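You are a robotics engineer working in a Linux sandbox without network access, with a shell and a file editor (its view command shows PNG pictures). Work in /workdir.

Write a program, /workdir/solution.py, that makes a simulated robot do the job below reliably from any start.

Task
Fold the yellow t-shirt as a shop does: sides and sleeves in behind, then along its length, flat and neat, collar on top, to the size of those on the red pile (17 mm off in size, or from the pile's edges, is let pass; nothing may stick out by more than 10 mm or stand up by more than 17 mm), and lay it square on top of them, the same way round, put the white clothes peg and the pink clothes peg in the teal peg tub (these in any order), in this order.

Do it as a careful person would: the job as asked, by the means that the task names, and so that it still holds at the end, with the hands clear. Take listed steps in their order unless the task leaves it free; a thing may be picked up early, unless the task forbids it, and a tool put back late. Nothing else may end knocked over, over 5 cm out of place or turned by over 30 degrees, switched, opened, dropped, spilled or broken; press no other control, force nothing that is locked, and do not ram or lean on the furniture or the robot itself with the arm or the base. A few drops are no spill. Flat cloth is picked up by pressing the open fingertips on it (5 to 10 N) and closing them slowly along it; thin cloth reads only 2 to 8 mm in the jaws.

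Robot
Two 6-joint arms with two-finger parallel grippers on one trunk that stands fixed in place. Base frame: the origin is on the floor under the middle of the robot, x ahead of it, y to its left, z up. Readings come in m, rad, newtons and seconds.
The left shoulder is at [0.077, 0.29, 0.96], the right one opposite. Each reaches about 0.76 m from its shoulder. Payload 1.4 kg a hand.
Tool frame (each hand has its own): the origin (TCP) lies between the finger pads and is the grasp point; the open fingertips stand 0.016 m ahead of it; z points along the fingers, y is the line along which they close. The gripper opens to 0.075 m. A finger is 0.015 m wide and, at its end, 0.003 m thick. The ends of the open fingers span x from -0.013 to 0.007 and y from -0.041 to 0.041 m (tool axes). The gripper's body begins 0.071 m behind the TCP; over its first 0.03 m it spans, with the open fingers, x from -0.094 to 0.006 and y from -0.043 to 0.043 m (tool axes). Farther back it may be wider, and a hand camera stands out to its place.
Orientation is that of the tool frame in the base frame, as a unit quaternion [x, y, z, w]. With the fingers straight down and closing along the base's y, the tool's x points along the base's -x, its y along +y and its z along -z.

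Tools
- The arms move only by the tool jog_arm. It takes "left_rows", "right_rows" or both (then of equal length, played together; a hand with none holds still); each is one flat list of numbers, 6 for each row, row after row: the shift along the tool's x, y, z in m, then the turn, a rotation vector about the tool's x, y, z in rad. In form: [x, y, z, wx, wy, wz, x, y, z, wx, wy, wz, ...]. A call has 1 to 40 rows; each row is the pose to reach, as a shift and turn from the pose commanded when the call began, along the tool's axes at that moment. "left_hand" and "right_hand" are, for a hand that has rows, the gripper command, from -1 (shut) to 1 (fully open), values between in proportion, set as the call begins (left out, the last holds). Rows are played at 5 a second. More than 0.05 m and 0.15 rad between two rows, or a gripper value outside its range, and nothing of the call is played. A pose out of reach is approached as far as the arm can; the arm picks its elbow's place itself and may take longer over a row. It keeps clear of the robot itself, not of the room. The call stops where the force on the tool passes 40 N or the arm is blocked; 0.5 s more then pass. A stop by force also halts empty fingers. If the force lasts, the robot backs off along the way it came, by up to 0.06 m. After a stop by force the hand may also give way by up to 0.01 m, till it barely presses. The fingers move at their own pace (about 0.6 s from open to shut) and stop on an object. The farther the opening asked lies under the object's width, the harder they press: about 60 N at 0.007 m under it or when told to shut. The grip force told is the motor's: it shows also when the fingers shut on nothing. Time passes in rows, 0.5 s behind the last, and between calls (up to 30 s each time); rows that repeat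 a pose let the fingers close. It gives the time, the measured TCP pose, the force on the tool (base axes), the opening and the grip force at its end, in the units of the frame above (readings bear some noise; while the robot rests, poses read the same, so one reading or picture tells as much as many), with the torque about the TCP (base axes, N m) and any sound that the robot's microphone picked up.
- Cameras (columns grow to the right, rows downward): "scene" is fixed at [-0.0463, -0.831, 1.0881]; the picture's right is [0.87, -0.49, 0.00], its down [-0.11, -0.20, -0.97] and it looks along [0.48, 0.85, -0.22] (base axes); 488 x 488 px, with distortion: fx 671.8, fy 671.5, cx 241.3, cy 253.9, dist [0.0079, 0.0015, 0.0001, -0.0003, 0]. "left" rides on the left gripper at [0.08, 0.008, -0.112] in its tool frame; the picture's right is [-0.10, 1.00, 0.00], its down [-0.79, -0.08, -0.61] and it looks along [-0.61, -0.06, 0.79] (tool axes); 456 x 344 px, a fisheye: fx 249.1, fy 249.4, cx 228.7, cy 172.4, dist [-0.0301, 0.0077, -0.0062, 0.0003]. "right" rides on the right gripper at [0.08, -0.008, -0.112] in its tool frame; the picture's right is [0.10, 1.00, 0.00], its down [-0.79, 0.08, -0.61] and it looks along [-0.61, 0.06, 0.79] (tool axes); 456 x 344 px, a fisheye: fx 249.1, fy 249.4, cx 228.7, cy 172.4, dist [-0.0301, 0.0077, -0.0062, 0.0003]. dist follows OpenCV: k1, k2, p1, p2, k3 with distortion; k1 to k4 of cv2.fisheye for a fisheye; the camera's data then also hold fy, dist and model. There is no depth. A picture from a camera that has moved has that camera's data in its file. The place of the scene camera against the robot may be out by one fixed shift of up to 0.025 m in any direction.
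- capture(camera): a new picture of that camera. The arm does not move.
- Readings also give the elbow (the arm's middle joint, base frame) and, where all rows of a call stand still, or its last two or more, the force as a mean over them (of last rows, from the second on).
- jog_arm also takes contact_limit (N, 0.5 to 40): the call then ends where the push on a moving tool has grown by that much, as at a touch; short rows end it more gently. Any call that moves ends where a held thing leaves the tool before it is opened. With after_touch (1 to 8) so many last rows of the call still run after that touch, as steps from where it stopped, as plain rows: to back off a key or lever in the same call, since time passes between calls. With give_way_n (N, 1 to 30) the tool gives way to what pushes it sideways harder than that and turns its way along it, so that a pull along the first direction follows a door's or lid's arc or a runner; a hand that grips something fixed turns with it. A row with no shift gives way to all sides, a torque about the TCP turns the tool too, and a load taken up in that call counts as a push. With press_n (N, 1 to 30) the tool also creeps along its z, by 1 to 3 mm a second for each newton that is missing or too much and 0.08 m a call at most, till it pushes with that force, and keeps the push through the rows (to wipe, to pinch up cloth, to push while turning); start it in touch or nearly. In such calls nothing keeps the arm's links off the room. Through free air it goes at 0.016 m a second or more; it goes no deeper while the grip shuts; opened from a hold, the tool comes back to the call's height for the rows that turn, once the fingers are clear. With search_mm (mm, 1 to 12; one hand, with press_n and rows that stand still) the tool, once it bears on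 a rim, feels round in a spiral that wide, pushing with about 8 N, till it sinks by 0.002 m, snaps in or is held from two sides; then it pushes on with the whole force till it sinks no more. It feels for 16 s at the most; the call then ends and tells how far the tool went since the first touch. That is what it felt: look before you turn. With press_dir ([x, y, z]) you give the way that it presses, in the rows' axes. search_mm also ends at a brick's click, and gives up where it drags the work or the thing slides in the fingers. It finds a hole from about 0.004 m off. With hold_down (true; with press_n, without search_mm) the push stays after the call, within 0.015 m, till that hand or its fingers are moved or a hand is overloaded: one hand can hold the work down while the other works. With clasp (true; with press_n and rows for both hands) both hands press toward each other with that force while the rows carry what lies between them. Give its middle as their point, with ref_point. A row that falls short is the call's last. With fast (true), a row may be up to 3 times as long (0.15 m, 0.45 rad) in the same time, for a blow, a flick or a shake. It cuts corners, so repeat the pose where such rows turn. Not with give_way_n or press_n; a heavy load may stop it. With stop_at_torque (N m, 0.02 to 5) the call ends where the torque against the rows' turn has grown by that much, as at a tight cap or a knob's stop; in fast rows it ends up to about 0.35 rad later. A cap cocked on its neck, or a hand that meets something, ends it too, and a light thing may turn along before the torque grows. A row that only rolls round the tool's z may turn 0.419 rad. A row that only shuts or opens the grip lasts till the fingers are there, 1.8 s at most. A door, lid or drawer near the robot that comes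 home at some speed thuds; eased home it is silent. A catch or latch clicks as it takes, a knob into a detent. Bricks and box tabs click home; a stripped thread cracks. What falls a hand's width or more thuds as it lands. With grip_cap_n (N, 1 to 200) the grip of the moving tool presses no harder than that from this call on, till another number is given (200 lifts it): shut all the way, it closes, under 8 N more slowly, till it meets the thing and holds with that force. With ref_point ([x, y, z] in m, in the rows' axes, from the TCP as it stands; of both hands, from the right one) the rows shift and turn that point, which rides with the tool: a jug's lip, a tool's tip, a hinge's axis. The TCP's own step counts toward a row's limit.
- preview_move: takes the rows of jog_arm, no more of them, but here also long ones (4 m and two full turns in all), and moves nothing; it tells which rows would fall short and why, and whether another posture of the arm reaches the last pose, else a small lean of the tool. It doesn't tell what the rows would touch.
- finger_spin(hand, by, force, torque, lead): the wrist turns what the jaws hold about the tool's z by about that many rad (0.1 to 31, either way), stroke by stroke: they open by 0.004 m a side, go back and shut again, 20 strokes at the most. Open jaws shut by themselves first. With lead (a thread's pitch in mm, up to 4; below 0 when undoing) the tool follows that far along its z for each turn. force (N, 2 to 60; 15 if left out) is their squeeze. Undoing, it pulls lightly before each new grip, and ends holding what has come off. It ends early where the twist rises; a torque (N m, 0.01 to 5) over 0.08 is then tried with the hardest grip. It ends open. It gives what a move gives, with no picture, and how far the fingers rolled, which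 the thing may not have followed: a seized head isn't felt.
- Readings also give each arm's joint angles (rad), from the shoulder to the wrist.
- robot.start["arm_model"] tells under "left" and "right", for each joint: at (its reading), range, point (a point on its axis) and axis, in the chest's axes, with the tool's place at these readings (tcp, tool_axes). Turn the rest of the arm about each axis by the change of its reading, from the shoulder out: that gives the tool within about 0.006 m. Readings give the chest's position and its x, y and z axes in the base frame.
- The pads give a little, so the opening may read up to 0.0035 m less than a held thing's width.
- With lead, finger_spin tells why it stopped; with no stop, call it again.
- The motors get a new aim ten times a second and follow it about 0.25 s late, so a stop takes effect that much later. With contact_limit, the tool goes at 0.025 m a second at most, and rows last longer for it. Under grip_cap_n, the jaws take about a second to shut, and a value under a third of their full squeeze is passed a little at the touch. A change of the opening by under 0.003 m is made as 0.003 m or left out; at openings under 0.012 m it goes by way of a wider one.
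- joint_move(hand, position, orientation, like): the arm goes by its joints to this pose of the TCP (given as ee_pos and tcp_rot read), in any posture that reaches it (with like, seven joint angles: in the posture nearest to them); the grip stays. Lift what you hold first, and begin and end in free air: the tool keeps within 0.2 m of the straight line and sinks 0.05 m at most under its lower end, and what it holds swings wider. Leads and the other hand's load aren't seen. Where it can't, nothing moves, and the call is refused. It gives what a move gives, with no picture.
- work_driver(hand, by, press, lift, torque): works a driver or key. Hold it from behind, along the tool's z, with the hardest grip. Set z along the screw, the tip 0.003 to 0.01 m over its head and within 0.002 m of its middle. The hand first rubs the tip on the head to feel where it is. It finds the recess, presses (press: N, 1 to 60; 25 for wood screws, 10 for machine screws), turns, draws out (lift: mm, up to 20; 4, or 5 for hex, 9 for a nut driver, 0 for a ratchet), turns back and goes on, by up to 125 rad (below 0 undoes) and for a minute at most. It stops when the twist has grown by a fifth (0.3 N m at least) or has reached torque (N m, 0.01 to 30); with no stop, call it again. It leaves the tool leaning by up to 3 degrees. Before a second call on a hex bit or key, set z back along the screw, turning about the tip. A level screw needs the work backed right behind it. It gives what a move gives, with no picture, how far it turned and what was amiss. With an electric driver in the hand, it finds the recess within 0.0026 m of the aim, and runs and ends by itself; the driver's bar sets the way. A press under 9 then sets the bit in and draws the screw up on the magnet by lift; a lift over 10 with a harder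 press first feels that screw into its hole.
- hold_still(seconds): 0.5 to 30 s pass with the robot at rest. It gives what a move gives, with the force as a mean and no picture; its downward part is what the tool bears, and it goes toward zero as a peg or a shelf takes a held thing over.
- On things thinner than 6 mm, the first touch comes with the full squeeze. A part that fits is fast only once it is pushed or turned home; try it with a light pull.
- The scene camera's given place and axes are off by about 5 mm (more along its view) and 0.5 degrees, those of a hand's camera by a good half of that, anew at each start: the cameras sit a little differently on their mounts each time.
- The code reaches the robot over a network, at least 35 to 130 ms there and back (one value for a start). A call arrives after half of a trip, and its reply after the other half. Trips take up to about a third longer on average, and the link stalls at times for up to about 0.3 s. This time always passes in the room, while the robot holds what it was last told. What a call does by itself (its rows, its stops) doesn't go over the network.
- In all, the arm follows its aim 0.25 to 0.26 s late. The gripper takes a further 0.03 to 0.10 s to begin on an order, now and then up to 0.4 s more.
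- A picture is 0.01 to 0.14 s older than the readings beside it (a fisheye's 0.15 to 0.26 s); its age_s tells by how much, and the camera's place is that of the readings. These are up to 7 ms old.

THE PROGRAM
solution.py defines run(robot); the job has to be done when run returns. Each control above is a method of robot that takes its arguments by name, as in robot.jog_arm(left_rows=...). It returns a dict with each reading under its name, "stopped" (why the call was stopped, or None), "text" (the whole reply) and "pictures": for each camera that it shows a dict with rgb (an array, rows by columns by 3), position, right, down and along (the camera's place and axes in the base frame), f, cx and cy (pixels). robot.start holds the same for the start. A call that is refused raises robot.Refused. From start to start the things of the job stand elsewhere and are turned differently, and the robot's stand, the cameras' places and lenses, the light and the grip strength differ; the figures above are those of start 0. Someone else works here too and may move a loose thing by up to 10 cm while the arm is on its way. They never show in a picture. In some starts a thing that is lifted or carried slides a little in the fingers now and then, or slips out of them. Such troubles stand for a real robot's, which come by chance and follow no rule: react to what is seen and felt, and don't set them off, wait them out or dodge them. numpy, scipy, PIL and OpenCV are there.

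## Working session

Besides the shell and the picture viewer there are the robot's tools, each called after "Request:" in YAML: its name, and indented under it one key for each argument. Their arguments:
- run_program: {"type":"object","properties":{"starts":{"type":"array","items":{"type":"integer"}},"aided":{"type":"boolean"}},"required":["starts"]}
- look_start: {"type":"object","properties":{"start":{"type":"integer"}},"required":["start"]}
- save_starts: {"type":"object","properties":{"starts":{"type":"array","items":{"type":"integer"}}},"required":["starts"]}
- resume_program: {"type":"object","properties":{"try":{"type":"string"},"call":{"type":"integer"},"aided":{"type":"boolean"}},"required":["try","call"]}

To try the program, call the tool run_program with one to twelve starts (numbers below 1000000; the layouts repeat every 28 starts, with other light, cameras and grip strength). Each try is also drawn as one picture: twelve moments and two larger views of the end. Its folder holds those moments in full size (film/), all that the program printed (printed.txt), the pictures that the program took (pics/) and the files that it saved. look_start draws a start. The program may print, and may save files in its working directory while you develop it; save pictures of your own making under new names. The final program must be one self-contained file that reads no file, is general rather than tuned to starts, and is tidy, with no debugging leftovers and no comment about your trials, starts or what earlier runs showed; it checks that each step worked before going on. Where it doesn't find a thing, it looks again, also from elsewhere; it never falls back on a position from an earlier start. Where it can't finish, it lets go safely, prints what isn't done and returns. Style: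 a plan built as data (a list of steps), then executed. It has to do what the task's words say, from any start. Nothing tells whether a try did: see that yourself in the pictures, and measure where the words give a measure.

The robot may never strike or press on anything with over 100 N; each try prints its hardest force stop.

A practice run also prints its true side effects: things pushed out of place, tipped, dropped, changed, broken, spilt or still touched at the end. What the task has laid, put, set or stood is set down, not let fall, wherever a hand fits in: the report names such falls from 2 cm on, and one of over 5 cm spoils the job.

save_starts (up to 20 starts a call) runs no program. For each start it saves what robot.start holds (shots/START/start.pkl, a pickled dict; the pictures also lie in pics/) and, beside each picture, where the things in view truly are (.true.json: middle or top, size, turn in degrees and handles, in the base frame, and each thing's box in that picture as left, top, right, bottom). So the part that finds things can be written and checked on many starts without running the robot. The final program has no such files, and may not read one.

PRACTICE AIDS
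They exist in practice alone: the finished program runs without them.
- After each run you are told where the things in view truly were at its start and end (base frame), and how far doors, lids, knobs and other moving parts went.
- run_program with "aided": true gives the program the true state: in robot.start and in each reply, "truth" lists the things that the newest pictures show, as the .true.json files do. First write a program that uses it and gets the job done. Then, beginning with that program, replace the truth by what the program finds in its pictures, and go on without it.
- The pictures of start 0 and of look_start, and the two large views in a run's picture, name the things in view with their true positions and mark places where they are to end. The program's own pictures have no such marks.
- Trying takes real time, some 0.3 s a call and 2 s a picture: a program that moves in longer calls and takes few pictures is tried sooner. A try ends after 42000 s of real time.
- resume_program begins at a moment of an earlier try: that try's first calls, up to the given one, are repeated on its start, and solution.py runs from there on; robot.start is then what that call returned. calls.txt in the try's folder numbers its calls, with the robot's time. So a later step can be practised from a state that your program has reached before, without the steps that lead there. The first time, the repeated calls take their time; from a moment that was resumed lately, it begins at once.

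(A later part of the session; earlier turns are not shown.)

```bash
cd /workdir && cat src/k_fold.py src/l_stack.py src/h_hands.py src/y_plan.py
```

```text
# ---------------------------------------------------------------- folding

STRIP_WIDTH, HEM_WIDTH, PINCH_DEPTH = 0.182, 0.172, 0.027
LANDING, DRIFT = {1: 0.34, -1: 0.327}, 0.01
CORNER_PINCH = Grasp(0.046, 7.0, 0.0018, 0.018, scoop=0.023, berth=0.024)
STRIP_AREA = list(itertools.product(np.linspace(-0.14, 0.13, 6), np.linspace(-0.03, 0.47, 10)))


class Strip:
    """The shirt with its sides `folded` in: its frame, at the middle of the hem, and its width along its length."""

    def __init__(self, outline, frame, folded):
        for _ in range(2):
            x, y = frame.local(outline.points).T
            facing = (outline.normals @ frame.axes.T)[:, 0] * (abs(y - 0.2) < 0.18)
            slant, middle = np.mean([np.polyfit(y[side * facing > 0.7], x[side * facing > 0.7] - side * STRIP_WIDTH / 2, 1)
                                     for side in folded], 0)
            frame = Frame(frame(middle, np.median(y[(abs(x - middle) < 0.07) & (y < 0.2)])), frame.turn - slant)
        self.frame, self.points = frame, frame.local(outline.points)
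        x, y = self.points.T
        self.length = y.max()
        self.sides = np.array([[pick(x[abs(y - share * self.length) < 0.015]) for pick in (min, max)]
                               for share in np.linspace(0.08, 0.85, 6)])
        self.widths = np.diff(self.sides)[:, 0]
        self.collar = frame.local(outline.find(COLLAR)[0](HALF_COLLAR[-1]))

    def farthest(self, *outward):
        return self.points[(self.points @ outward).argmax()]


class Folder:
    """Folds the spread shirt."""

    def __init__(self, rig, scene, hands, eyes, spreader):
        self.rig, self.scene, self.hands, self.eyes, self.spreader = rig, scene, hands, eyes, spreader
        self.frame = self.packet = None

    def move(self, options, grasp=PINCH):
        """Pinches the cloth, takes it along the first of the ways that can be followed, and lets go."""
        course = self.hands.plan(options, grasp)
        if course is None:
            raise Trouble("the shirt is out of reach")
        if not self.hands.take(course):
            raise Miss("the fingers did not get hold of the shirt")
        held = self.hands.follow(course)
        self.hands.set_down(course)
        if not held:
            raise Trouble("the shirt slipped out of the fingers")
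        return course

    def strip(self, *folded):
        strip = Strip(self.eyes.look(0.008).outline, self.frame, folded)
        self.frame = self.spreader.strip = strip.frame
        return strip

    def fold_first_side(self):
        """Hangs the shirt by the line of the fold and lays it face down, the side on top."""
        sight = self.eyes.look()
        outline, grips = sight.outline, {}
        for arm, pattern, x in zip(self.rig.arms, (CORNERS[-1], COLLAR + SLOPES[-1]), (HEM_FLAP - HALF_BODY, -FOLD_LINE)):
            frame = outline.refine(pattern, outline.find(OPEN_HALF)[0], 0.02)
            points = frame.local(outline.points)
            edge = (arm.sign * points[abs(points[:, 0] - x) < 0.003, 1]).min()
            grips[arm] = Grip(frame(x, arm.sign * (edge + PINCH_DEPTH)), frame.turn + arm.sign * ALONG, 0.3)
        if not self.spreader.hang(grips, FOLDING_LAY):
            self.spreader.last = None
        sight = self.eyes.look()
        self.frame = sight.outline.find(OPEN_HALF)[0]
        if sight.shows(OPEN_HALF, self.frame) < 0.65 or sight.face_up(self.frame):
            raise Trouble("the shirt does not lie flat and face down")
        strip = self.strip(1)
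        askew = max(abs(strip.collar[0]), abs(strip.sides[:3] - (0.006 - HALF_BODY, STRIP_WIDTH / 2)).max())
        if askew > 0.022 or strip.farthest(-1.0, 0.1)[0] > -0.21:
            raise Trouble("the first side is not folded neatly")

    def turn_in(self, held, width, closing, rise, shift):
        """Turns the held point over the second fold, on a low arc."""
        frame, goal = self.frame, np.array([STRIP_WIDTH - 2 * width - held[0], held[1] + shift])
        arc = ((0, -0.003, 0.8), (0.03, 0.015, 0.8), (0.3, rise, 0.6), (0.7, rise, 0.3), (1, 0.005 + 0.3 * rise, 0.15))
        stations = [station(frame(held + (goal - held) * share), height, frame.turn + closing * (1 - 2 * share), 0.3,
                            -share, tilt) for share, height, tilt in arc]
        self.move(ways_through({arm: stations}, 0.02) for arm in self.rig.arms)

    def fold_second_side(self):
        self.turn_in(self.strip(1).farthest(-1.0, -1.0) + (0.024, 0.012), HEM_WIDTH, 0.0, 0.035, 0.0)

    def fold_second_sleeve(self):
        self.turn_in(self.strip(1).farthest(-1.0, 0.1) + (0.027, 0.0), STRIP_WIDTH, 0.6, 0.07, 0.012)
        self.scene.shirt = self.frame(STRIP_AREA)
        if abs(self.strip(-1, 1).widths - STRIP_WIDTH).max() > 0.028:
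            raise Trouble("the second side is not folded neatly")

    @staticmethod
    def collar_ways(strip, near, far, tow):
        frame, stations = strip.frame, {}
        for arm, side, edge in zip((far, near), (-1, 1), strip.sides[-1]):
            x = edge - side * 0.023
            top = strip.points[abs(strip.points[:, 0] - x) < 0.004, 1].max() - PINCH_DEPTH
            end = tow + LANDING[side] - top
            arc = ((top, -0.003, 1, 0, 0.8), (top + 0.015, 0.02, 1, 0, 0.8), (top + tow - 0.01, 0.07, 1, 0, 0.8),
                   (top + tow - 0.04, 0.09, 0.6, 0, 0.8), (tow + 0.235, 0.09, -0.4, -0.3, 0.8),
                   (end + 0.07, 0.07, -1, -0.7, 0.5), (end, 0.02, -1, -1.0, 0.25))
            stations[arm] = [station(frame(x + DRIFT * max(-askew, 0), y), height, frame.turn - ALONG - 0.7 * side * askew,
                                     0.25, lean, tilt) for y, height, askew, lean, tilt in arc]
        return ways_through(stations, np.array([20, 22, 20, 25, 25, 18]) / 1000)

    def fold_length(self):
        """Draws the strip straight by its shoulders and turns them over onto the hem."""
        strip, frame = self.strip(-1, 1), self.frame
        options = (self.collar_ways(strip, near, near.partner, tow) for near in self.rig.arms[::-1]
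                   for tow in np.arange(0.11, 0.3, 0.02) if near.spare_reach(frame(0.08, tow - 0.04), 0.03) > 0.035)
        course = self.move(options, CORNER_PINCH)
        self.spreader.strip = None
        shoulders = np.mean([way.places[-1, :2] for way in course.ways], 0)
        self.measure(Frame(shoulders + 0.06 * frame.up, frame.turn + np.pi), 0.0)

    def measure(self, expected, height):
        self.scene.shirt = disc(expected.origin, 0.19)
        self.packet = Packet(self.eyes.look(height + 0.015).outline, expected.turn)
        if abs(self.packet.size - FOLDED).max() > 0.025:
            raise Trouble("the folded shirt is not of the pile's size")


# ---------------------------------------------------------------- onto the pile

WEDGE = Grasp(0.072, 1.5, 0.004, 0.05, slide=0.105)
WEDGE_HEIGHT, WEDGE_LEAN, WEDGE_TURN, WEDGE_INSET = 0.037, 1.35, ALONG + 0.15, np.array([-0.03, 0.08])
LEAD_TURN, LEAD_SHIFT = -0.3, np.array([0.02, 0.0])


class Stacker:
    """Draws the folded shirt over the table and up onto the pile."""

    def __init__(self, rig, scene, hands, eyes, folder):
        self.rig, self.scene, self.hands, self.eyes, self.folder = rig, scene, hands, eyes, folder

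    def climb(self, arm):
        """The way of a hand that holds the right corner of the fold between level fingers."""
        packet, pile = self.folder.packet, self.scene.pile
        hold, first = packet.size / 2 * [1, -1] + WEDGE_INSET, packet.frame.turn + WEDGE_TURN
        turn = wrap(pile.turn - packet.frame.turn) + LEAD_TURN
        stops = [(packet.frame(hold + (0.07, -0.02)), WEDGE_HEIGHT, 0.05)]
        stops += [(pile(hold + LEAD_SHIFT + (-short, 0.22 * short)), PILE_HEIGHT + height, share)
                  for short, height, share in ((0.29, -0.005, 0.85), (0.23, 0.05, 1), (0.18, 0.045, 1), (0.12, 0.034, 1))]
        stops = [(packet.frame(hold), WEDGE_HEIGHT, 0),
                 *((arm.within_reach(place, height), height, share) for place, height, share in stops),
                 (pile(hold + LEAD_SHIFT), PILE_HEIGHT + 0.034, 1)]
        return ways_through({arm: [station(place, height, first + share * turn, 0.1, WEDGE_LEAN, 0.1)
                                   for place, height, share in stops]}, 0.015)

    def stack(self):
        self.scene.find_pile()
        self.folder.measure(self.folder.packet.frame, 0.0)
        self.folder.move((self.climb(arm) for arm in self.rig.arms[::-1]), WEDGE)
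        self.folder.measure(self.scene.pile, PILE_HEIGHT)


# ---------------------------------------------------------------- taking hold and letting go

HOLDS_CLOTH = 0.0008
PINCH = Grasp(0.036, 7.0, HOLDS_CLOTH, 0.018, scoop=0.018, berth=0.028)


def worry(margin, scale=0.02):
    """A cost that is 1 with no margin left and fades as the margin grows."""
    return np.logaddexp(0, -margin / scale)**2 / np.log(2)**2


def station(place, height, closing, twist, lean=0.0, tilt=0.8):
    return (*place, height, closing, twist, lean, tilt)


def ways_through(stations, step):
    """Ways through stations (x, y, height, closing, twist, lean, tilt); all hands pass their n-th station together."""
    stations = {arm: np.array(rows, float) for arm, rows in stations.items()}
    lengths = np.max([norm(np.diff(rows * [1, 1, 1, 0.06, 0, 0.08, 0], axis=0)) for rows in stations.values()], 0)
    along = np.r_[0, np.cumsum((lengths + 1e-6) / step)]
    marks = np.linspace(0, along[-1], int(np.ceil(along[-1])) + 1)
    ways = {}
    for arm, rows in stations.items():
        x, y, height, closing, twist, lean, tilt = (np.interp(marks, along, column) for column in rows.T)
        ways[arm] = Way(np.c_[x, y, TABLE + height], closing, twist, lean, tilt)
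    return ways


class Hands:
    """Pinches, carries and lets go."""

    def __init__(self, rig, scene):
        self.rig, self.scene = rig, scene

    def plan(self, options, grasp=PINCH, but=None):
        """The course for the first of these sets of ways that the arms can follow, or None."""
        self.rig.rest(*self.rig.arms)
        for ways in options:
            course = Course(ways, self.scene.blocks(but), grasp)
            if course.sound and self.rig.allows(course.tracks):
                return course
        return None

    def take(self, course):
        """Sets the open fingertips down, presses and shuts them; True if each hand then holds enough."""
        rig, arms, grasp = self.rig, course.arms, course.grasp
        self.scene.shirt_views = []
        slide = np.linspace(TOUCH_ROW, OPEN_ROW, 1 + round(grasp.slide / 0.008))
        descent = np.r_[TRANSIT_ROWS + 1:OPEN_ROW, TOUCH_ROW, slide]
        pushes = grasp.force * np.r_[np.zeros(len(HOVER_HEIGHTS)), 0.4, np.ones(len(slide))]
        press = 0.0 if grasp.slide else grasp.force
        if (rig.play(course.part(np.r_[:TRANSIT_ROWS + 1]), dict.fromkeys(arms, grasp.opening))
                and rig.play(course.part(descent), push=pushes)
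                and rig.play(course.part([OPEN_ROW + 0.5]), dict.fromkeys(arms, grasp.opening / 2), press)
                and rig.play(course.part([HOLD_ROW] * 2), dict.fromkeys(arms, 0.0), press)
                and min(arm.width for arm in arms) >= grasp.least):
            for arm in arms:
                arm.holding = True
            return True
        self.let_go(arms, grasp.opening, grasp.slide)
        return False

    def advance(self, course, row):
        """Plays the course forward or backward to this row; False if the robot broke off."""
        rows = np.linspace(course.row, row, abs(row - course.row) + 1).round().astype(int)
        arrived = len(rows) == 1 or self.rig.play(course.part(rows[1:]))
        off = sum(norm(track - arm.read) for arm, track in course.part(rows).items())
        course.row = row if arrived else rows[off.argmin()]
        return arrived

    def follow(self, course, row=-1):
        """Goes on along the course as long as all hands hold; True if they still do at this row."""
        for _ in range(3):
            arrived = self.advance(course, row % course.length)
            if min(arm.width for arm in course.arms) < HOLDS_CLOTH:
                break
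            if arrived:
                return True
        return False

    def set_down(self, course):
        """Takes whatever is still held to the end of the course, and lets go there."""
        any(self.advance(course, course.length - 1) for _ in range(3))
        self.let_go(course.arms, course.grasp.release, course.grasp.slide)

    def let_go(self, arms, opening, slide=0.0):
        """Opens the fingers and draws them out, level by `slide`, along themselves, up and apart, till they are empty."""
        for _ in range(3):
            ways = {}
            for arm in arms:
                arm.holding, (p, tool) = False, arm.aimed_pose()
                level = p - np.outer(np.r_[0, 0, 0.015:slide:0.015], unit(tool[:, 2] * [1, 1, 0]))
                away = level[-1] - np.outer([0.006, 0.02, 0.04, 0.05, 0.05], tool[:, 2]) * (0.4 if slide else 1.0)
                away += np.c_[np.zeros(5), np.multiply([0, 0, 0, 0.02, 0.06], arm.sign * (len(arms) - 1)),
                              [0, 0.002, 0.015, 0.05, 0.07]]
                ways[arm] = Way.like(np.r_[level, away], tool, np.r_[[0.001] * len(level), 0.002, 0.003, 0.005, 0.01, 0.015])
            self.rig.play(Course(ways, self.scene.blocks(*PEGS)).tracks, dict.fromkeys(arms, opening))
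            for arm in arms:
                if not arm.in_step:
                    self.rig.recover(arm)
            self.rig.grip(dict.fromkeys(arms, 0.0), 2)
            arms, opening, slide = [arm for arm in arms if arm.width > HOLDS_CLOTH], 0.05, 0.0
            if not arms:
                return


# ---------------------------------------------------------------- the plan

MOST_FRESH_STARTS, MOST_MISSES = 8, 2


class Step:
    """One step of the plan. If it fails and `again` names an earlier step, the plan goes on from there."""

    def __init__(self, name, action, *arguments, again=None):
        self.name, self.action, self.arguments, self.again = name, action, arguments, again


def make_plan(rig):
    scene = Scene(rig)
    hands, eyes = Hands(rig, scene), Eyes(rig, scene)
    pegs = Pegs(rig, scene, hands)
    spreader = Spreader(rig, scene, hands, eyes)
    folder = Folder(rig, scene, hands, eyes, spreader)
    stacker = Stacker(rig, scene, hands, eyes, folder)
    spread = "spread the shirt"
    return [Step("find the things", scene.explore),
            *(Step(f"move the {peg} aside", pegs.clear_away, peg) for peg in PEGS),
            Step(spread, spreader.spread),
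            Step("fold in the first side", folder.fold_first_side, again=spread),
            Step("fold in the second side", folder.fold_second_side, again=spread),
            Step("fold in the second sleeve", folder.fold_second_sleeve, again=spread),
            Step("fold it along its length", folder.fold_length, again=spread),
            Step("lay it on the pile", stacker.stack, again=spread),
            *(Step(f"put the {peg} in the tub", pegs.put_in_tub, peg) for peg in PEGS)]


def execute(plan):
    """Does the steps in their order; gives those that are not done."""
    names, index, fresh_starts, misses = [step.name for step in plan], 0, 0, 0
    while index < len(plan):
        step = plan[index]
        try:
            step.action(*step.arguments)
            index, misses = index + 1, 0
        except Trouble as trouble:
            print(f"{step.name}: {trouble}")
            if isinstance(trouble, Miss) and misses < MOST_MISSES:
                misses += 1
            elif step.again and fresh_starts < MOST_FRESH_STARTS:
                index, fresh_starts, misses = names.index(step.again), fresh_starts + 1, 0
            else:
                break
    return names[index:]


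def run(robot):
    rig = Rig(robot)
    left_undone = execute(make_plan(rig))
    for arm in rig.arms:
        rig.rest(arm)
    print("Not done: " + ", ".join(left_undone) if left_undone else "Done.")
```

```bash
cd /workdir && cat src/e_planner.py; cat dev/spyshirt.py; cat dev/b.sh dev/res.py dev/v.sh dev/ds.py
```

```text
# ---------------------------------------------------------------- planning the arms' postures

BALLS = np.array([0.02, 0.03, 0.03, 0.05, 0.038, 0.027, 0.016, 0.048, 0.046, 0.06, 0.048, 0.045, 0.05, 0.04, 0.04, 0.04])
TRANSIT_ROWS, HOVER_HEIGHTS, HOVER_ASIDE = 7, (0.085, 0.05, 0.025, 0.01), (0.06, 0.025, 0.0, 0.0)
TOUCH_ROW = TRANSIT_ROWS + len(HOVER_HEIGHTS)
OPEN_ROW, HOLD_ROW = TOUCH_ROW + 1, TOUCH_ROW + 2


def bodies(base, q):
    """For many postures at once: the fingertips, the tool's y and z axes, and the centres of the arm's BALLS."""
    swing, lift, bend, tilt, yaw, roll = np.moveaxis(q[..., None], -2, 0)
    out = np.concatenate([np.cos(swing), np.sin(swing), 0 * swing], -1)
    side = out[..., [1, 0, 2]] * [-1, 1, 0]

    def ray(angle):
        return np.sin(angle) * out + np.cos(angle) * UP

    elbow = base + SHOULDER * out + UPPER_ARM * ray(lift)
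    knuckle = elbow + FOREARM * ray(lift + bend + FOREARM_BEND)
    back, ahead, under = -ray(lift + bend), ray(lift + bend + tilt), ray(lift + bend + tilt + np.pi / 2)
    wrist = knuckle + WRIST * ahead
    across, z = np.cos(yaw) * side + np.sin(yaw) * ahead, np.cos(yaw) * ahead - np.sin(yaw) * side
    x, y = np.cos(roll) * under + np.sin(roll) * across, np.cos(roll) * across - np.sin(roll) * under
    tip = wrist + TIP[0] * x + TIP[2] * z
    roots = tip - 0.03 * x - 0.07 * z
    return tip, y, z, np.stack([
        tip - 0.008 * x - 0.035 * z, roots + 0.033 * y, roots - 0.033 * y, wrist + 0.082 * z, wrist + 0.04 * z,
        tip + 0.08 * x - 0.13 * z, tip + 0.035 * x - 0.13 * z, wrist, wrist - 0.045 * under, knuckle,
        knuckle + 0.08 * back, knuckle + 0.16 * back, knuckle + 0.24 * back,
        *(base + share * (elbow - base) for share in (0.25, 0.5, 0.75))], -2)


class Block:
    """An upright box that the arms keep clear of."""

    def __init__(self, centre, turn, half, top):
        self.centre, self.turn, self.half, self.top = np.asarray(centre, float), turn, np.asarray(half, float), top

    def beyond(self, places):
        return abs((np.asarray(places)[..., :2] - self.centre) @ rot_z(self.turn)[:2, :2]) - self.half

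    def gap(self, places):
        """Signed distance of places (x, y) or points (x, y, z)."""
        over = self.beyond(places)
        if np.shape(places)[-1] == 3:
            over = np.concatenate([over, places[..., 2:] - self.top], -1)
        return norm(np.maximum(over, 0)) + np.minimum(over.max(-1), 0)


TRUNK = [Block((0.0, 0.0), 0.0, (0.158, 0.445), 0.897), Block((0.0, 0.0), 0.0, (0.03, 0.03), 2.0)]


class Grasp:
    """How the open fingers take hold, and the `least` that they then hold.

    They touch down with `force`, `slide` on over the table, and shut while the hand moves on by `scoop`. To let go they
    open by `release`. The hand gives other things a `berth`.
    """

    def __init__(self, opening, force, least, release, scoop=0.0, slide=0.0, berth=0.012):
        self.opening, self.force, self.least, self.release = opening, force, least, release
        self.scoop, self.slide, self.berth = scoop, slide, berth


class Way:
    """Where a hand's fingertips are to be row by row, the direction in which they close, and their lean that way.

    `twist`, `tilt` and `slack` say by how much the closing, the pointing and the place may comfortably be off.
    """

    def __init__(self, places, closing, twist, lean=0.0, tilt=0.8, slack=0.001):
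        self.places = np.array(places, float)
        self.closing, self.twist, self.lean, self.tilt, self.slack = (np.broadcast_to(v, len(self.places)).astype(float)
                                                                      for v in (closing, twist, lean, tilt, slack))
        self.pointing = np.c_[(heading(self.closing) * np.sin(self.lean)).T, -np.cos(self.lean)]

    @classmethod
    def like(cls, places, tool, slack):
        """A way on which the hand keeps this orientation."""
        way = cls(places, angle_of(np.cross(UP, tool[:, 0]) if abs(tool[2, 1]) > 0.7 else tool[:, 1]), 0.2, 0.0, 0.3, slack)
        way.pointing[:] = tool[:, 2]
        return way

    def with_approach(self, grasp, side):
        """The way with an approach before it that comes down from the arm's own `side`."""
        first, inward = np.r_[np.zeros(HOLD_ROW, int), :len(self.places)], heading(self.closing[0])
        way = Way(*(v[first] for v in (self.places, self.closing, self.twist, self.lean, self.tilt, self.slack)))
        way.places[:HOLD_ROW] -= grasp.scoop * np.r_[inward * np.cos(self.lean[0]), np.sin(self.lean[0])]
        way.places[:OPEN_ROW, :2] -= grasp.slide * inward
        way.places[:TOUCH_ROW, 2] += np.r_[[0.15] * TRANSIT_ROWS, HOVER_HEIGHTS]
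        way.places[TRANSIT_ROWS:TOUCH_ROW, 1] += side * np.array(HOVER_ASIDE)
        way.slack[TRANSIT_ROWS:TOUCH_ROW] += 0.2 * np.array(HOVER_ASIDE)
        way.twist[:TRANSIT_ROWS] = way.tilt[:TRANSIT_ROWS] = way.slack[:TRANSIT_ROWS] = 9.0
        return way


class Course:
    """Joint tracks along the hands' ways that keep within the joints' ranges and clear of everything.

    With a `grasp`, they begin with the approach that it needs.
    """

    def __init__(self, ways, blocks, grasp=None):
        self.arms, self.blocks, self.grasp = list(ways), blocks, grasp
        self.ways = [way.with_approach(grasp, arm.sign * (len(ways) - 1)) if grasp else way for arm, way in ways.items()]
        self.length, self.row = len(self.ways[0].places), HOLD_ROW if grasp else 0
        rows = np.arange(self.length)[:, None]
        self.transit = (rows < TRANSIT_ROWS) & bool(grasp)
        self.berth = np.r_[0.012, 0.012, [grasp.berth if grasp else 0.012] * 7] + 0.02 * self.transit
        self.level = (rows == TOUCH_ROW) & bool(grasp and not grasp.slide)
        self.start = np.concatenate([arm.aim + arm.joint_error(arm.aim) for arm in self.arms])
        self.idle = [bodies(arm.partner.base, arm.partner.rest_joints())[3] for arm in self.arms]
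        guesses = itertools.product(*(self.guesses(arm, way) for arm, way in zip(self.arms, self.ways)))
        rough = min((self.improve(np.hstack(guess), 7) for guess in guesses), key=lambda result: result[0])
        self.cost, q = self.improve(rough[1], 25)
        self.fault = abs(self.strains(q)[0]).max()
        self.sound = self.fault < 5
        self.tracks = {arm: np.array([row - arm.joint_error(row) for row in q[:, 6 * i:6 * i + 6]])
                       for i, arm in enumerate(self.arms)}

    def part(self, rows):
        return {arm: np.array([np.interp(rows, np.arange(self.length), joint) for joint in track.T]).T
                for arm, track in self.tracks.items()}

    def guesses(self, arm, way):
        bearings = np.unwrap([arm.bearing(p) for p in way.places])
        rolls = np.unwrap(bearings + np.pi / 2 - way.closing, period=np.pi) * (way.twist.min() < 3)
        wanted = (rolls.max() + rolls.min()) / 2 if self.grasp else rolls[0] - arm.aim[5]
        rolls -= np.pi * np.round(wanted / np.pi)
        other = rolls - np.pi * np.sign(rolls.mean() + 1e-9)
        leans = np.clip((arm.distance(way.places) - 0.42) * 3, 0, 1.3) + 3 * np.maximum(way.places[:, 2] - 0.95, 0)
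        options = [rolls] + [other] * bool(self.grasp and abs(other).max() < 2.4)
        if self.grasp and self.grasp.slide:
            bearings, leans, options = way.closing, way.lean, [np.full(self.length, -np.pi / 2)]
        for option in options:
            q = np.array([inverse(arm.base, p, tool_frame(bearing, min(lean, 1.7), roll))
                          for p, bearing, lean, roll in zip(way.places, bearings, leans, np.clip(option, -1.9, 1.9))])
            if self.grasp:
                q[:TRANSIT_ROWS] = np.linspace(arm.aim, q[0], TRANSIT_ROWS + 1)[1:]
            yield np.clip(q, JOINT_LOW + 0.1, JOINT_HIGH)

    def strains(self, q):
        """What must hold and what is only wished for, each scaled so that 1 is slight."""
        musts, wishes, balls = [], [], []
        for i, (arm, way) in enumerate(zip(self.arms, self.ways)):
            joints = q[..., 6 * i:6 * i + 6]
            read = joints - arm.error[:6]
            tip, y, z, centres = bodies(arm.base + arm.error[22:25], joints)
            balls.append(np.stack([centres, bodies(arm.base, read)[3]]))
            hand = balls[-1][..., 1:10, :]
            gaps = [block.gap(hand[0]) - self.berth for block in self.blocks] + [block.gap(hand[1]) - 0.032 for block in TRUNK]
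            gaps = np.min(gaps + [hand[0][..., 2] - TABLE - 0.002, norm(hand[1] - arm.base) - 0.082], 0) - BALLS[1:10]
            musts += [(tip - way.places) / way.slack[:, None], np.minimum(gaps, 0) / 0.002,
                      np.maximum(TABLE + 0.1 - tip[..., 2:], 0) * self.transit / 0.005,
                      (read - np.clip(read, JOINT_LOW, JOINT_HIGH)) / 0.005, y[..., 2:] * self.level / 0.015,
                      np.maximum(z[..., 2:] + 0.69, 0) * self.level / 0.01,
                      np.maximum(0.85 - read[..., 2:3], 0) * self.level / 0.06]
            astray = y[..., 0] * np.sin(way.closing) - y[..., 1] * np.cos(way.closing)
            wishes += [np.stack([astray, 0.7 * (y * way.pointing).sum(-1)], -1) / way.twist[:, None],
                       (z - way.pointing) / way.tilt[:, None], np.maximum(1.2 - read[..., 2:3], 0) / 0.35]
        one, other = (balls + self.idle)[:2]
        gaps = (norm(one[..., None, :] - other[..., None, :, :]) - BALLS - BALLS[:, None]).min((0, -1))
        musts.append(np.maximum(0.028 + 0.05 * self.transit - gaps, 0) / 0.002)
        wishes.append(np.maximum(0.06 - gaps, 0) / 0.03)
        return np.concatenate(musts, -1), np.concatenate(wishes, -1)

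    def improve(self, q, rounds):
        """Damped Gauss-Newton on the strains and on the tracks' roughness."""
        count, width = q.shape
        stiffness, damping = 0.2**-2, 30.0

        def cost_of(track):
            steps = np.diff(track, axis=0, prepend=self.start[None])
            return sum((part**2).sum() for part in self.strains(track)) + stiffness * (steps**2).sum()

        cost = cost_of(q)
        for _ in range(rounds):
            strain = np.concatenate(self.strains(q + 1e-5 * np.eye(width + 1, width, -1)[:, None]), -1)
            change = ((strain[1:] - strain[0]) * 1e5).transpose(1, 0, 2)
            steps = np.diff(q, axis=0, prepend=self.start[None], append=q[-1:])
            slope = (change @ strain[0][..., None])[..., 0] - stiffness * np.diff(steps, axis=0)
            squares, bands = change @ change.transpose(0, 2, 1), np.zeros((width + 1, count, width))
            for k in range(width):
                bands[k, :, :width - k] = np.diagonal(squares, k, 1, 2)
            bands[width] = -stiffness
            diagonal = bands[0] + stiffness * np.r_[[2] * (count - 1), 1][:, None]
            for _ in range(6):
                bands[0] = diagonal + damping
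                trial = q - solveh_banded(bands.reshape(width + 1, -1), slope.ravel(), lower=True).reshape(q.shape)
                gain = cost - cost_of(trial)
                damping *= 0.4 if gain > 0 else 8
                if gain > 0:
                    q, cost = trial, cost - gain
                    break
            if gain < 0.02:
                break
        return cost, q


STORE = []; WALL = 3300; LAST = [None]
def keys(sc):
    T = SPY.truth
    if 'yellow t-shirt' not in T: return None
    if 'folded red t-shirt' not in T: return None
    if 'shift' not in vars(SPY):
        SPY.turn = np.mean([a.error[0] for a in sc.rig.arms]); SPY.shift = sc.pile.origin - rot_z(SPY.turn)[:2, :2] @ np.array(T['folded red t-shirt']['centre'][:2])
    t = T['yellow t-shirt']; return np.array(t['own_corners'] + [t['neck'], t['centre']]) @ rot_z(SPY.turn).T + np.r_[SPY.shift, -TABLE]
_tv = top_view
def top_view(views, grid, height):
    r = _tv(views, grid, height); top_view.last = (views, grid, height, r[0]); return r
NOTE = ['']
def _look(eyes, sight, *a):
    if LAST[0] is top_view.last[0][0].rgb: return
    LAST[0] = top_view.last[0][0].rgb
    if time.time() - SPY.t0 > WALL and NOTE[0] in ('end', 'ends', 'across', 'middle'): raise KeyboardInterrupt
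    views, g, h, img = top_view.last; K = keys(eyes.scene); img = img.copy(); o = sight.outline
    STORE.append(dict(views=pack(views), K=K, c=o.centre, h=h, note=NOTE[0], truth=dict(SPY.truth))); pickle.dump(STORE, open('looks.pkl', 'wb')); n = len(STORE)
    text = '%d/%d %s' % (START, n, NOTE[0])
    if K is not None:
        for i, k in enumerate(K[:5]):
            u = tuple(g.pixels(k).astype(int)); cv2.circle(img, u, 2, (255, 0, 0), -1); cv2.putText(img, 'hHsSn'[i], u, 0, .6, (255, 0, 0), 1)
        text += ' h%.0f' % (1000 * (SPY.truth['yellow t-shirt']['top_z'] - TABLE))
    mid = g.pixels((o.points.min(0) + o.points.max(0)) / 2); half = 190 if np.ptp(o.points, axis=0).max() > .33 else 120
    img = cv2.resize(cv2.getRectSubPix(img.clip(0, 255).astype(np.uint8), (2 * half, 2 * half), tuple(mid.tolist())), (380, 380), interpolation=cv2.INTER_CUBIC)
    cv2.putText(img, text, (5, 20), 0, .7, (255, 255, 255), 2); save('look%02d' % n, img); L('look', n, NOTE[0], round(o.area, 3), o.centre, text.split()[-1])
    if NOTE[0] in ('its_length', 'the_pile'):
        for cam in ('scene',): save('side%02d' % n, np.array(SPY.capture(camera=cam)['pictures'][cam]['rgb']))
        L('  truth', *[{k: v for k, v in SPY.truth.get(t, {}).items() if k not in ('name', 'box', 'own_corners')} for t in ('yellow t-shirt', 'folded red t-shirt')])
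watch(Eyes, 'look', _look)
watch(Sight, 'pose', lambda s, f: L('  pose', f.origin, round(f.turn % 6.283, 2), 'up' * bool(s.face_up(f)), [round(s.shows(p, f), 2).item() for p in (COLLAR, FLANKS[1], FLANKS[-1], BODY)]))
_moves = Spreader.moves
def _m(s, *a):
    for m in _moves(s, *a): NOTE[0] = m[0]; L(' try', m[0], *[g.place for g in m[1].values()]); yield m
Spreader.moves = _m
watch(Lay, 'ways', lambda s, r, g, f, *a: L('  lay', f.origin, round(float(f.turn), 2)))
watch(Strip, '__init__', lambda s, r, *a: L('  strip', (s.sides.T * 1000).round().astype(int).tolist(), s.length, 'collar', s.collar, 'hem', s.farthest(-1, -1), 'tip', s.farthest(-1, .1), s.frame.origin, s.frame.turn))
watch(Packet, '__init__', lambda s, r, *a: L('  packet', s.size, s.frame.origin, s.frame.turn))
watch(Stacker, 'stack', lambda s, r: L('  RESULT', s.folder.packet.size, s.scene.pile.local(s.folder.packet.frame.origin), wrap(s.folder.packet.frame.turn - s.scene.pile.turn)))
_run, _plan = run, make_plan
def print(*a): L('PRINT', *a)
def make_plan(rig):
    plan = _plan(rig)
    for st in plan:
        def act(*a, st=st, f=st.action):
            L('STEP', st.name); NOTE[0] = '_'.join(st.name.split()[-2:]); f(*a)
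            if f.__name__ in ('explore', 'clear_away'): keep_scene(getattr(f.__self__, 'scene', f.__self__))
        st.action = act
    return plan
def run(robot):
    global SPY
    SPY = Spy(robot)
    try: _run(SPY)
    except KeyboardInterrupt: L('PRINT wall')
    except Exception: L('CRASH', traceback.format_exc()[-900:]); builtins.print('CRASH')
cd /workdir; bash dev/build.sh dev/spyon.py dev/spyshirt.py dev/res.py "$@"
exec(open('/workdir/dev/xlib.py').read().split('def height_map')[1].split('def packet')[0].join(['def height_map','']))
SHOTS = [0]
def shot(cam='scene'):
    SHOTS[0] += 1; save('shot%02d' % SHOTS[0], np.array(SPY.capture(camera=cam)['pictures'][cam]['rgb']))
def stereo(centre, radius, base=0., arm=None):
    V = list(rig.look_round(arm or rig.by_distance(centre)[0], disc(centre, radius), 3)); g = Grid(centre, radius * 1.15, .0015)
    H, S = height_map(V, g, base, base + .06); im = cv2.applyColorMap(((H - base) / .06 * 255).clip(0, 255).astype(np.uint8), cv2.COLORMAP_TURBO)[..., ::-1]
    im = im * Colours(top_view(V, g, base + .015)[0]).shirt[..., None]; save('look%02dh' % len(STORE), cv2.resize(im, (380, 380)))
    STORE[-1]['stereo'] = pack(V); pickle.dump(STORE, open('looks.pkl', 'wb'))
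def run(robot):
    global SPY, rig, sc, hands, eyes, pegs, sp, fo, l, r
    SPY = Spy(robot); rig = Rig(SPY); sc = Scene(rig); hands, eyes = Hands(rig, sc), Eyes(rig, sc); pegs = Pegs(rig, sc, hands); sp = Spreader(rig, sc, hands, eyes); fo = Folder(rig, sc, hands, eyes, sp); l, r = rig.arms
    if os.path.exists('/workdir/dev/scene/%d.pkl' % START):
        load_scene(sc, START)
        for a in rig.arms: rig.get_in_step(a, a.rest_joints())
    else: sc.explore(); keep_scene(sc)
    try: main()
    except Exception: L('CRASH', *[x.strip() for x in traceback.format_exc().split('\n') if '~~' not in x and '^^' not in x][-6:])
# v.sh 'globs within last run' cols size [log lines]
cd /workdir; R=$(ls runs | sort -V | tail -n1); grep -v '!!' runs/$R/log.txt | tail -n ${4:-8} | cut -c1-400; grep '!!' runs/$R/log.txt | head -n1 | cut -c1-230; set -f; G=""; for g in $1; do G="$G $R/$g"; done; python3 dev/sheet.py "$G" $2 $3
# dataset of spreading looks -> /tmp/ds.pkl
exec(open('/workdir/dev/off.py').read())
import re
def dataset(runs=('044','045')):
    if os.path.exists('/tmp/ds.pkl'): return pickle.load(open('/tmp/ds.pkl','rb'))
    D=[]
    for r in sorted(sum((glob.glob('/workdir/runs/%s_*'%x) for x in runs),[])):
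        try: LK=looks(os.path.basename(r))
        except Exception: continue
        t=open(r+'/log.txt').read()
        for i,k in enumerate(LK):
            if k['note'] not in('end','ends','side','across','first_side') or k['K'] is None: continue
            s=sight_at(k); m=re.findall(r'lay (\[.*?\]) (\S+)',t[:t.index('] look %d '%(i+1))])
            s.im=cv2.imencode('.jpg',s.im.clip(0,255).astype(np.uint8))[1]; s.outline.mask=None
            D.append(dict(id='%s/%d'%(r.split('start')[-1],i+1),st=int(r.split('start')[-1]),note=k['note'],K=k['K'],s=s,pose=s.pose(),laid=Frame(eval(m[-1][0]),float(m[-1][1]))))
    pickle.dump(D,open('/tmp/ds.pkl','wb')); return D
def pic(d,marks=(),text='',sz=200):
    s=d['s']; im=cv2.imdecode(s.im,1); g=s.g
    for p in d['K'][:2]: cv2.circle(im,tuple(g.pixels(p).astype(int)),5,(255,0,0),-1)
    for a,b,col in marks: cv2.line(im,tuple(g.pixels(a).astype(int)),tuple(g.pixels(b).astype(int)),col,3); cv2.circle(im,tuple(g.pixels(a).astype(int)),7,col,-1)
    o=s.outline; im=cv2.resize(cv2.getRectSubPix(im,(380,380),tuple(g.pixels((o.points.min(0)+o.points.max(0))/2).tolist())),(sz,sz),interpolation=cv2.INTER_AREA)
    cv2.putText(im,d['id']+' '+text,(2,12),0,.42,(255,255,255),1); return im
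if __name__=='__main__' and len(sys.argv)>1: print(len(dataset(sys.argv[1:])))
```

```bash
cd /workdir && cat src/c_motion.py src/g_scene.py
```

```text
# ---------------------------------------------------------------- motion

class Rig:
    """Moves both arms in the base frame, making up for their calibration and friction."""

    def __init__(self, robot):
        self.robot = robot
        self.left, self.right = Arm("left", robot.start), Arm("right", robot.start)
        self.arms = self.right.partner, self.left.partner = [self.left, self.right]
        self.outlooks = {arm: self.make_outlooks(arm) for arm in self.arms}

    def note(self, reply):
        for arm in self.arms:
            arm.update(reply)

    def get_in_step(self, arm, q):
        """An absolute move, after which the commanded pose is known."""
        p, tool = forward(arm.base, q)
        reply = self.robot.joint_move(hand=arm.side, position=(p - TIP_AHEAD * tool[:, 2]).tolist(),
                                      orientation=Rotation.from_matrix(tool).as_quat().tolist())
        arm.way = np.sign(q - arm.read)
        self.note(reply)
        arm.aim, arm.command, arm.in_step = q.copy(), q.copy(), True

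    def recover(self, arm):
        """After a call that broke off: up into free air and back in step."""
        p, tool = forward(arm.base, arm.read)
        away = 0.04 * UP * (p[2] < TABLE + 0.12) + 0.02 * unit(forward(arm.base, arm.rest_joints())[0] - p)
        self.note(self.robot.jog_arm(**{arm.side + "_rows": [float(x) for share in (0.7, 1.4)
                                                             for x in (*(share * tool.T @ away), 0, 0, 0)]}))
        for q in (np.clip(arm.read, JOINT_LOW + 0.05, JOINT_HIGH - 0.05), arm.rest_joints()):
            try:
                return self.get_in_step(arm, q)
            except self.robot.Refused:
                continue
        raise Trouble(f"the {arm.side} arm is stuck")

    @staticmethod
    def commands(arm, track, pushes):
        """Joint commands that lead the track by the friction and press down with the given forces."""
        way, last, out = arm.way, arm.aim, []
        for q, push in zip(track, pushes):
            way = np.clip(way + (q - last) / 0.004, -1, 1)
            points, axes, tool = skeleton(arm.base, q)
            torque = np.cross(axes, points[5] + tool @ TIP - points) @ (-push * UP)
            out.append(q + JOINT_LAG * way + torque / JOINT_STIFFNESS)
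            last = q
        return np.clip(out, JOINT_LOW - [0, 0, 0.08, 0.03, 0.03, 0.04], JOINT_HIGH + 0.035), way

    def play(self, tracks, jaws=None, push=0.0, settle=0):
        """Plays joint tracks of equal length; False if the robot broke them off."""
        count = len(next(iter(tracks.values())))
        plans, ways = {}, {}
        for arm, track in tracks.items():
            commands, ways[arm] = self.commands(arm, track, np.broadcast_to(push, count))
            plans[arm] = [arm.command, *commands, *[commands[-1]] * settle]
        longest, i = 0.0, 1
        while i < len(plans[arm]):
            size = max(self.row_size(a, plan[i - 1], plan[i]) for a, plan in plans.items())
            if size > 2.9:
                for plan in plans.values():
                    plan.insert(i, (plan[i - 1] + plan[i]) / 2)
            else:
                longest, i = max(longest, size), i + 1
        for first in range(1, i, 40):
            call = {"fast": True} if longest > 0.98 else {}
            for arm, plan in plans.items():
                call[arm.side + "_rows"] = self.rows(arm, plan[first - 1], plan[first:first + 40])
                if jaws and arm in jaws:
                    arm.jaw = jaws[arm]
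                    call[arm.side + "_hand"] = float(np.clip(2 * arm.jaw / JAW_OPEN - 1, -1, 1))
            reply = self.robot.jog_arm(**call)
            self.note(reply)
            if reply["stopped"] or "out of reach" in reply["text"]:
                for arm in plans:
                    arm.aim, arm.command, arm.in_step = arm.read.copy(), arm.read.copy(), False
                return False
        for arm, plan in plans.items():
            arm.aim, arm.command, arm.way = np.array(tracks[arm][-1]), plan[-1], ways[arm]
        return True

    def allows(self, tracks):
        """Asks the robot whether it would follow these tracks."""
        call = {arm.side + "_rows": self.rows(arm, arm.command, track[::-1 - len(track) // 40][::-1])
                for arm, track in tracks.items()}
        try:
            return "would meet" not in self.robot.preview_move(**call)["text"]
        except self.robot.Refused:
            return True

    @staticmethod
    def rows(arm, origin, commands):
        p0, tool0 = forward(arm.base, origin)
        rows = []
        for q in commands:
            p, tool = forward(arm.base, q)
            rows += [*(tool0.T @ (p - p0 - TIP_AHEAD * (tool[:, 2] - tool0[:, 2]))), *turn_of(tool0.T @ tool)]
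        return [float(x) for x in rows]

    def row_size(self, arm, q0, q1):
        row = self.rows(arm, q0, [q1])
        return max(norm(row[:3]) / 0.05, norm(row[3:]) / 0.15)

    def swing(self, goals, jaws=None, settle=0, floor=0.1):
        """Moves by the joints through free air, keeping the fingertips `floor` above the table on the way."""
        count = int(max(np.ceil(abs((q - arm.aim) * [1, 1, 1, 0.7, 0.7, 0.6]).max() / 0.2) for arm, q in goals.items()))
        count = max(count, 1)
        tracks = {}
        for arm, goal in goals.items():
            tracks[arm] = [arm.aim + (goal - arm.aim) * i / count for i in range(1, count + 1)]
            for q in tracks[arm][:-1]:
                while forward(arm.base, q)[0][2] < TABLE + floor and q[1] > -0.9:
                    q[1] -= 0.03
        if not self.play(tracks, jaws, settle=settle):
            for arm in goals:
                self.recover(arm)

    def grip(self, jaws, rows=3, push=0.0):
        return self.play({arm: [arm.aim] * rows for arm in jaws}, jaws, push)

    def rest(self, *arms):
        goals = {arm: arm.rest_joints() for arm in arms if abs(arm.rest_joints() - arm.aim).max() > 0.02}
        if goals:
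            self.swing(goals)

    def snap(self, arm):
        return View(arm, np.array(self.robot.capture(camera=arm.side)["pictures"][arm.side]["rgb"]))

    def view_from(self, arm, q):
        self.swing({arm: q}, {arm: 0.0}, settle=2)
        if arm.width > 0.004:
            self.grip({arm: 0.0}, 2)
        return self.snap(arm)

    @staticmethod
    def make_outlooks(arm):
        """Postures well above the table to look from, with the camera's place and axes in each."""
        postures = np.random.default_rng(1).uniform([-1.2, -0.5, 0.5, 0.3, -0.8, -1.8], [1.2, 1.3, 2.0, 1.48, 0.8, 1.8],
                                                    (7000, 6))
        kept = []
        for q in postures:
            p, tool = forward(arm.base, q)
            if p[2] > TABLE + 0.17 and 0.22 < p[0] < 0.7 and tool[2, 2] < -0.5 and -0.1 < p[1] * arm.sign < 0.48:
                kept.append((q, p + tool @ arm.mount[0], tool @ arm.mount[1]))
        return [np.array(column) for column in zip(*kept)]

    def outlook_quality(self, arm, points):
        """For each outlook and point, how sharply and how squarely the point is seen."""
        _, places, axes = self.outlooks[arm]
        offsets = points - places[:, None]
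        at = np.clip(arm.lens.pixels(offsets @ axes), 0, [455, 343]).astype(int)
        clear = ndimage.binary_erosion(clear_pixels(arm.side, True), iterations=6)
        return clear[at[..., 1], at[..., 0]] * abs(offsets[..., 2])**3 / norm(offsets)**4

    def free_outlooks(self, arm):
        """Parks the other arm unless it holds something, and tells which outlooks can be reached past it."""
        other = arm.partner
        if not other.holding:
            self.rest(other)
        balls = bodies(arm.base, np.linspace(arm.rest_joints(), self.outlooks[arm][0], 3)[1:])[3]
        gaps = norm(balls[..., None, :] - bodies(other.base, other.aim)[3]) - BALLS - BALLS[:, None]
        return gaps.min((0, 2, 3)) > 0.05

    def look_at(self, arm, places, count):
        """`count` views that together show these places on the table best."""
        quality = self.outlook_quality(arm, on_plane(places, 0.0)) * self.free_outlooks(arm)[:, None]
        chosen = []
        for _ in range(3 * count):
            chosen = chosen[1:] if len(chosen) == count else chosen
            had = quality[chosen].max(0) if chosen else 0.0
            chosen.append(np.log(np.maximum(quality, had) + 0.01 * quality + 0.05).sum(1).argmax())
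        postures = sorted(self.outlooks[arm][0][chosen], key=lambda q: abs(q - arm.aim).max())
        return [self.view_from(arm, np.clip(q - arm.joint_error(q), JOINT_LOW, JOINT_HIGH)) for q in postures]

    def look_round(self, arm, places, count):
        """Views of these places from `count` different sides, taken as they are asked for."""
        self.rest(arm.partner)
        postures, cameras, _ = self.outlooks[arm]
        merit = np.log(self.outlook_quality(arm, on_plane(places, 0.02)) + 0.05).sum(1)
        for _ in range(count):
            best = merit.argmax()
            merit[norm(cameras - cameras[best]) < 0.09] = -np.inf
            yield self.view_from(arm, np.clip(postures[best] - arm.joint_error(postures[best]), JOINT_LOW, JOINT_HIGH))

    def by_distance(self, place):
        return sorted(self.arms, key=lambda arm: (arm.holding, arm.distance(place)))


# ---------------------------------------------------------------- the things on the table

PEGS = ("white peg", "pink peg")
SIZES = {"white peg": (0.07, 0.021, 0.016), "pink peg": (0.07, 0.021, 0.016), "tub": (0.11, 0.075, 0.04)}
FOLDED, PILE_HEIGHT = np.array([0.189, 0.229]), 0.042


def long_axis(outline):
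    m = cv2.moments(np.float32(outline) * 1000)
    return np.arctan2(2 * m["mu11"], m["mu20"] - m["mu02"]) / 2


def shared_outline(views, grid, height, colour):
    """The outline, at this height, of what has the colour in every view that sees it."""
    mask, seen = True, False
    for view in views:
        image, quality = rectify(view, grid, height)
        mask, seen = mask & (colour(Colours(image)) | (quality <= 0)), seen | (quality > 0)
    mask = ndimage.binary_opening(mask & seen, iterations=2)
    if mask.sum() * grid.cell**2 < 0.002:
        raise Trouble("a thing is not where it was seen before")
    return Outline(mask, grid)


class Scene:
    """Where the things lie, and where the table is free."""

    def __init__(self, rig):
        self.rig, self.survey = rig, Survey(rig)
        self.things = {}
        self.pile = self.shirt = None
        self.shirt_views = []

    def explore(self):
        self.survey.run()
        self.map_table()
        self.find_pile()
        for name in SIZES:
            self.locate(name)

    def map_table(self):
        """Finds the shirt, and beyond it where the table's other things begin."""
        grid = Grid((0.45, 0.25), 0.75, 0.01)
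        places = grid.all_places()[self.survey.margin(grid.all_places()) > 0.03]
        counts = np.zeros((len(places), 3))
        for view in self.survey.views:
            colours = Colours(view.image())
            masks = np.dstack([view.clear(), colours.table, colours.shirt]) & view.clear()[..., None]
            at = np.clip(view.pixels(on_plane(places, 0.0)), 0, [455, 343]).astype(int)
            counts += masks[at[:, 1], at[:, 0]]
        seen, bare, yellow = counts.T
        shirt = (yellow > 0.5 * seen) & (yellow > 3)
        if not shirt.any():
            raise Trouble("the yellow shirt is not in sight")
        table = Frame(np.median(places[shirt], axis=0), self.survey.table[0])
        self.shirt = disc(table.origin, 0.17)
        along = table.local(places)[:, 1]
        taken = np.sort(np.r_[along[(bare < 0.3 * seen) & (along > 0.3) & (places[:, 0] > 0.22)], [0.7] * 9])
        self.things["others"] = Block(table(0.0, taken[8] + 0.49), table.turn, (1.0, 0.5), TABLE + 0.3)
        for arm, columns in self.rig.outlooks.items():
            clear = (self.things["others"].gap(bodies(arm.base, columns[0])[3]) - BALLS).min(1) > 0.02
            self.rig.outlooks[arm] = [column[clear] for column in columns]

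    def find_pile(self):
        place = self.survey.places["pile"]
        for arm in self.rig.by_distance(place):
            views = self.rig.look_round(arm, disc(place, 0.17), 3)
            outline = shared_outline(views, Grid(place, 0.2, 0.001), 0.025, lambda colours: colours.things["pile"])
            collar = outline.find(COLLAR)[0]
            if outline.agreement(COLLAR, collar, 0.003) > 0.75:
                self.pile = Frame(Packet(outline, collar.turn).frame.origin, collar.turn)
                self.things["pile"] = Block(self.pile.origin, collar.turn, FOLDED / 2, TABLE + PILE_HEIGHT)
                return
        raise Trouble("the collar of the red pile is not to be seen")

    def sightings(self, name, place):
        for radius in (0.07, 0.3):
            for arm in self.rig.by_distance(place):
                for view in self.rig.look_round(arm, disc(place, radius), 3):
                    outline = find_landmarks(view, Colours(view.image()), 0.6).get(name)
                    if outline is not None and self.on_table(centroid(outline)):
                        yield outline

    def locate(self, name):
        """Looks for a peg or the tub, first where it last was, till it is seen from close by."""
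        for _ in range(4):
            last = self.survey.places[name]
            outline = next(self.sightings(name, last), None)
            if outline is None:
                break
            place = self.survey.places[name] = centroid(outline)
            if norm(place - last) < 0.03:
                size = np.array(SIZES[name])
                self.things[name] = Block(place, long_axis(outline), size[:2] / 2, TABLE + size[2])
                return self.things[name]
        raise Trouble(f"the {name} is not to be seen")

    def on_table(self, places):
        return (self.survey.margin(places) > -0.02) & (self.things["others"].gap(places) > -0.02)

    def level(self, places):
        """The height of what lies under all of these places, or None at the pile's edge."""
        gaps = self.things["pile"].gap(np.array(places))
        return 0.0 if gaps.min() > 0.012 else PILE_HEIGHT if gaps.max() < -0.012 else None

    def blocks(self, *but):
        return [block for name, block in self.things.items() if name not in but]

    def room(self, places, *but):
        """How far these places are from the table's edges, the robot and the things."""
        return np.min([self.survey.margin(places)] + [block.gap(places) for block in self.blocks(*but) + TRUNK[:1]], 0)

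    def spots(self, step, turns):
        """Frames all over the table."""
        places = Grid((0.45, 0.1), 0.65, step).all_places().reshape(-1, 2)
        places = places[self.on_table(places)]
        return Frame(np.repeat(places, len(turns), 0), np.tile(turns, len(places)))
```

```bash
cd /workdir && for s in 84 92 94 95 100 111; do ls runs/045_start$s | grep side | tr '\n' ' '; echo; done; python3 - <<'E'
import cv2,glob,numpy as np
rows=[]
for s in (84,92,94,95,100,111):
    fs=sorted(glob.glob(f'runs/045_start{s}/side*.png'))[-2:]
    r=[]
    for f in fs:
        r.append(cv2.resize(cv2.imread(f.replace('side','look')),(260,260)))
    rows.append(np.vstack(r))
cv2.imwrite('pics/tmp.png',np.hstack(rows))
E
```

```text
side11.png side12.png 
side11.png side12.png 
side22.png side23.png 
side11.png side12.png 
side13.png side14.png 
side10.png side11.png 
```

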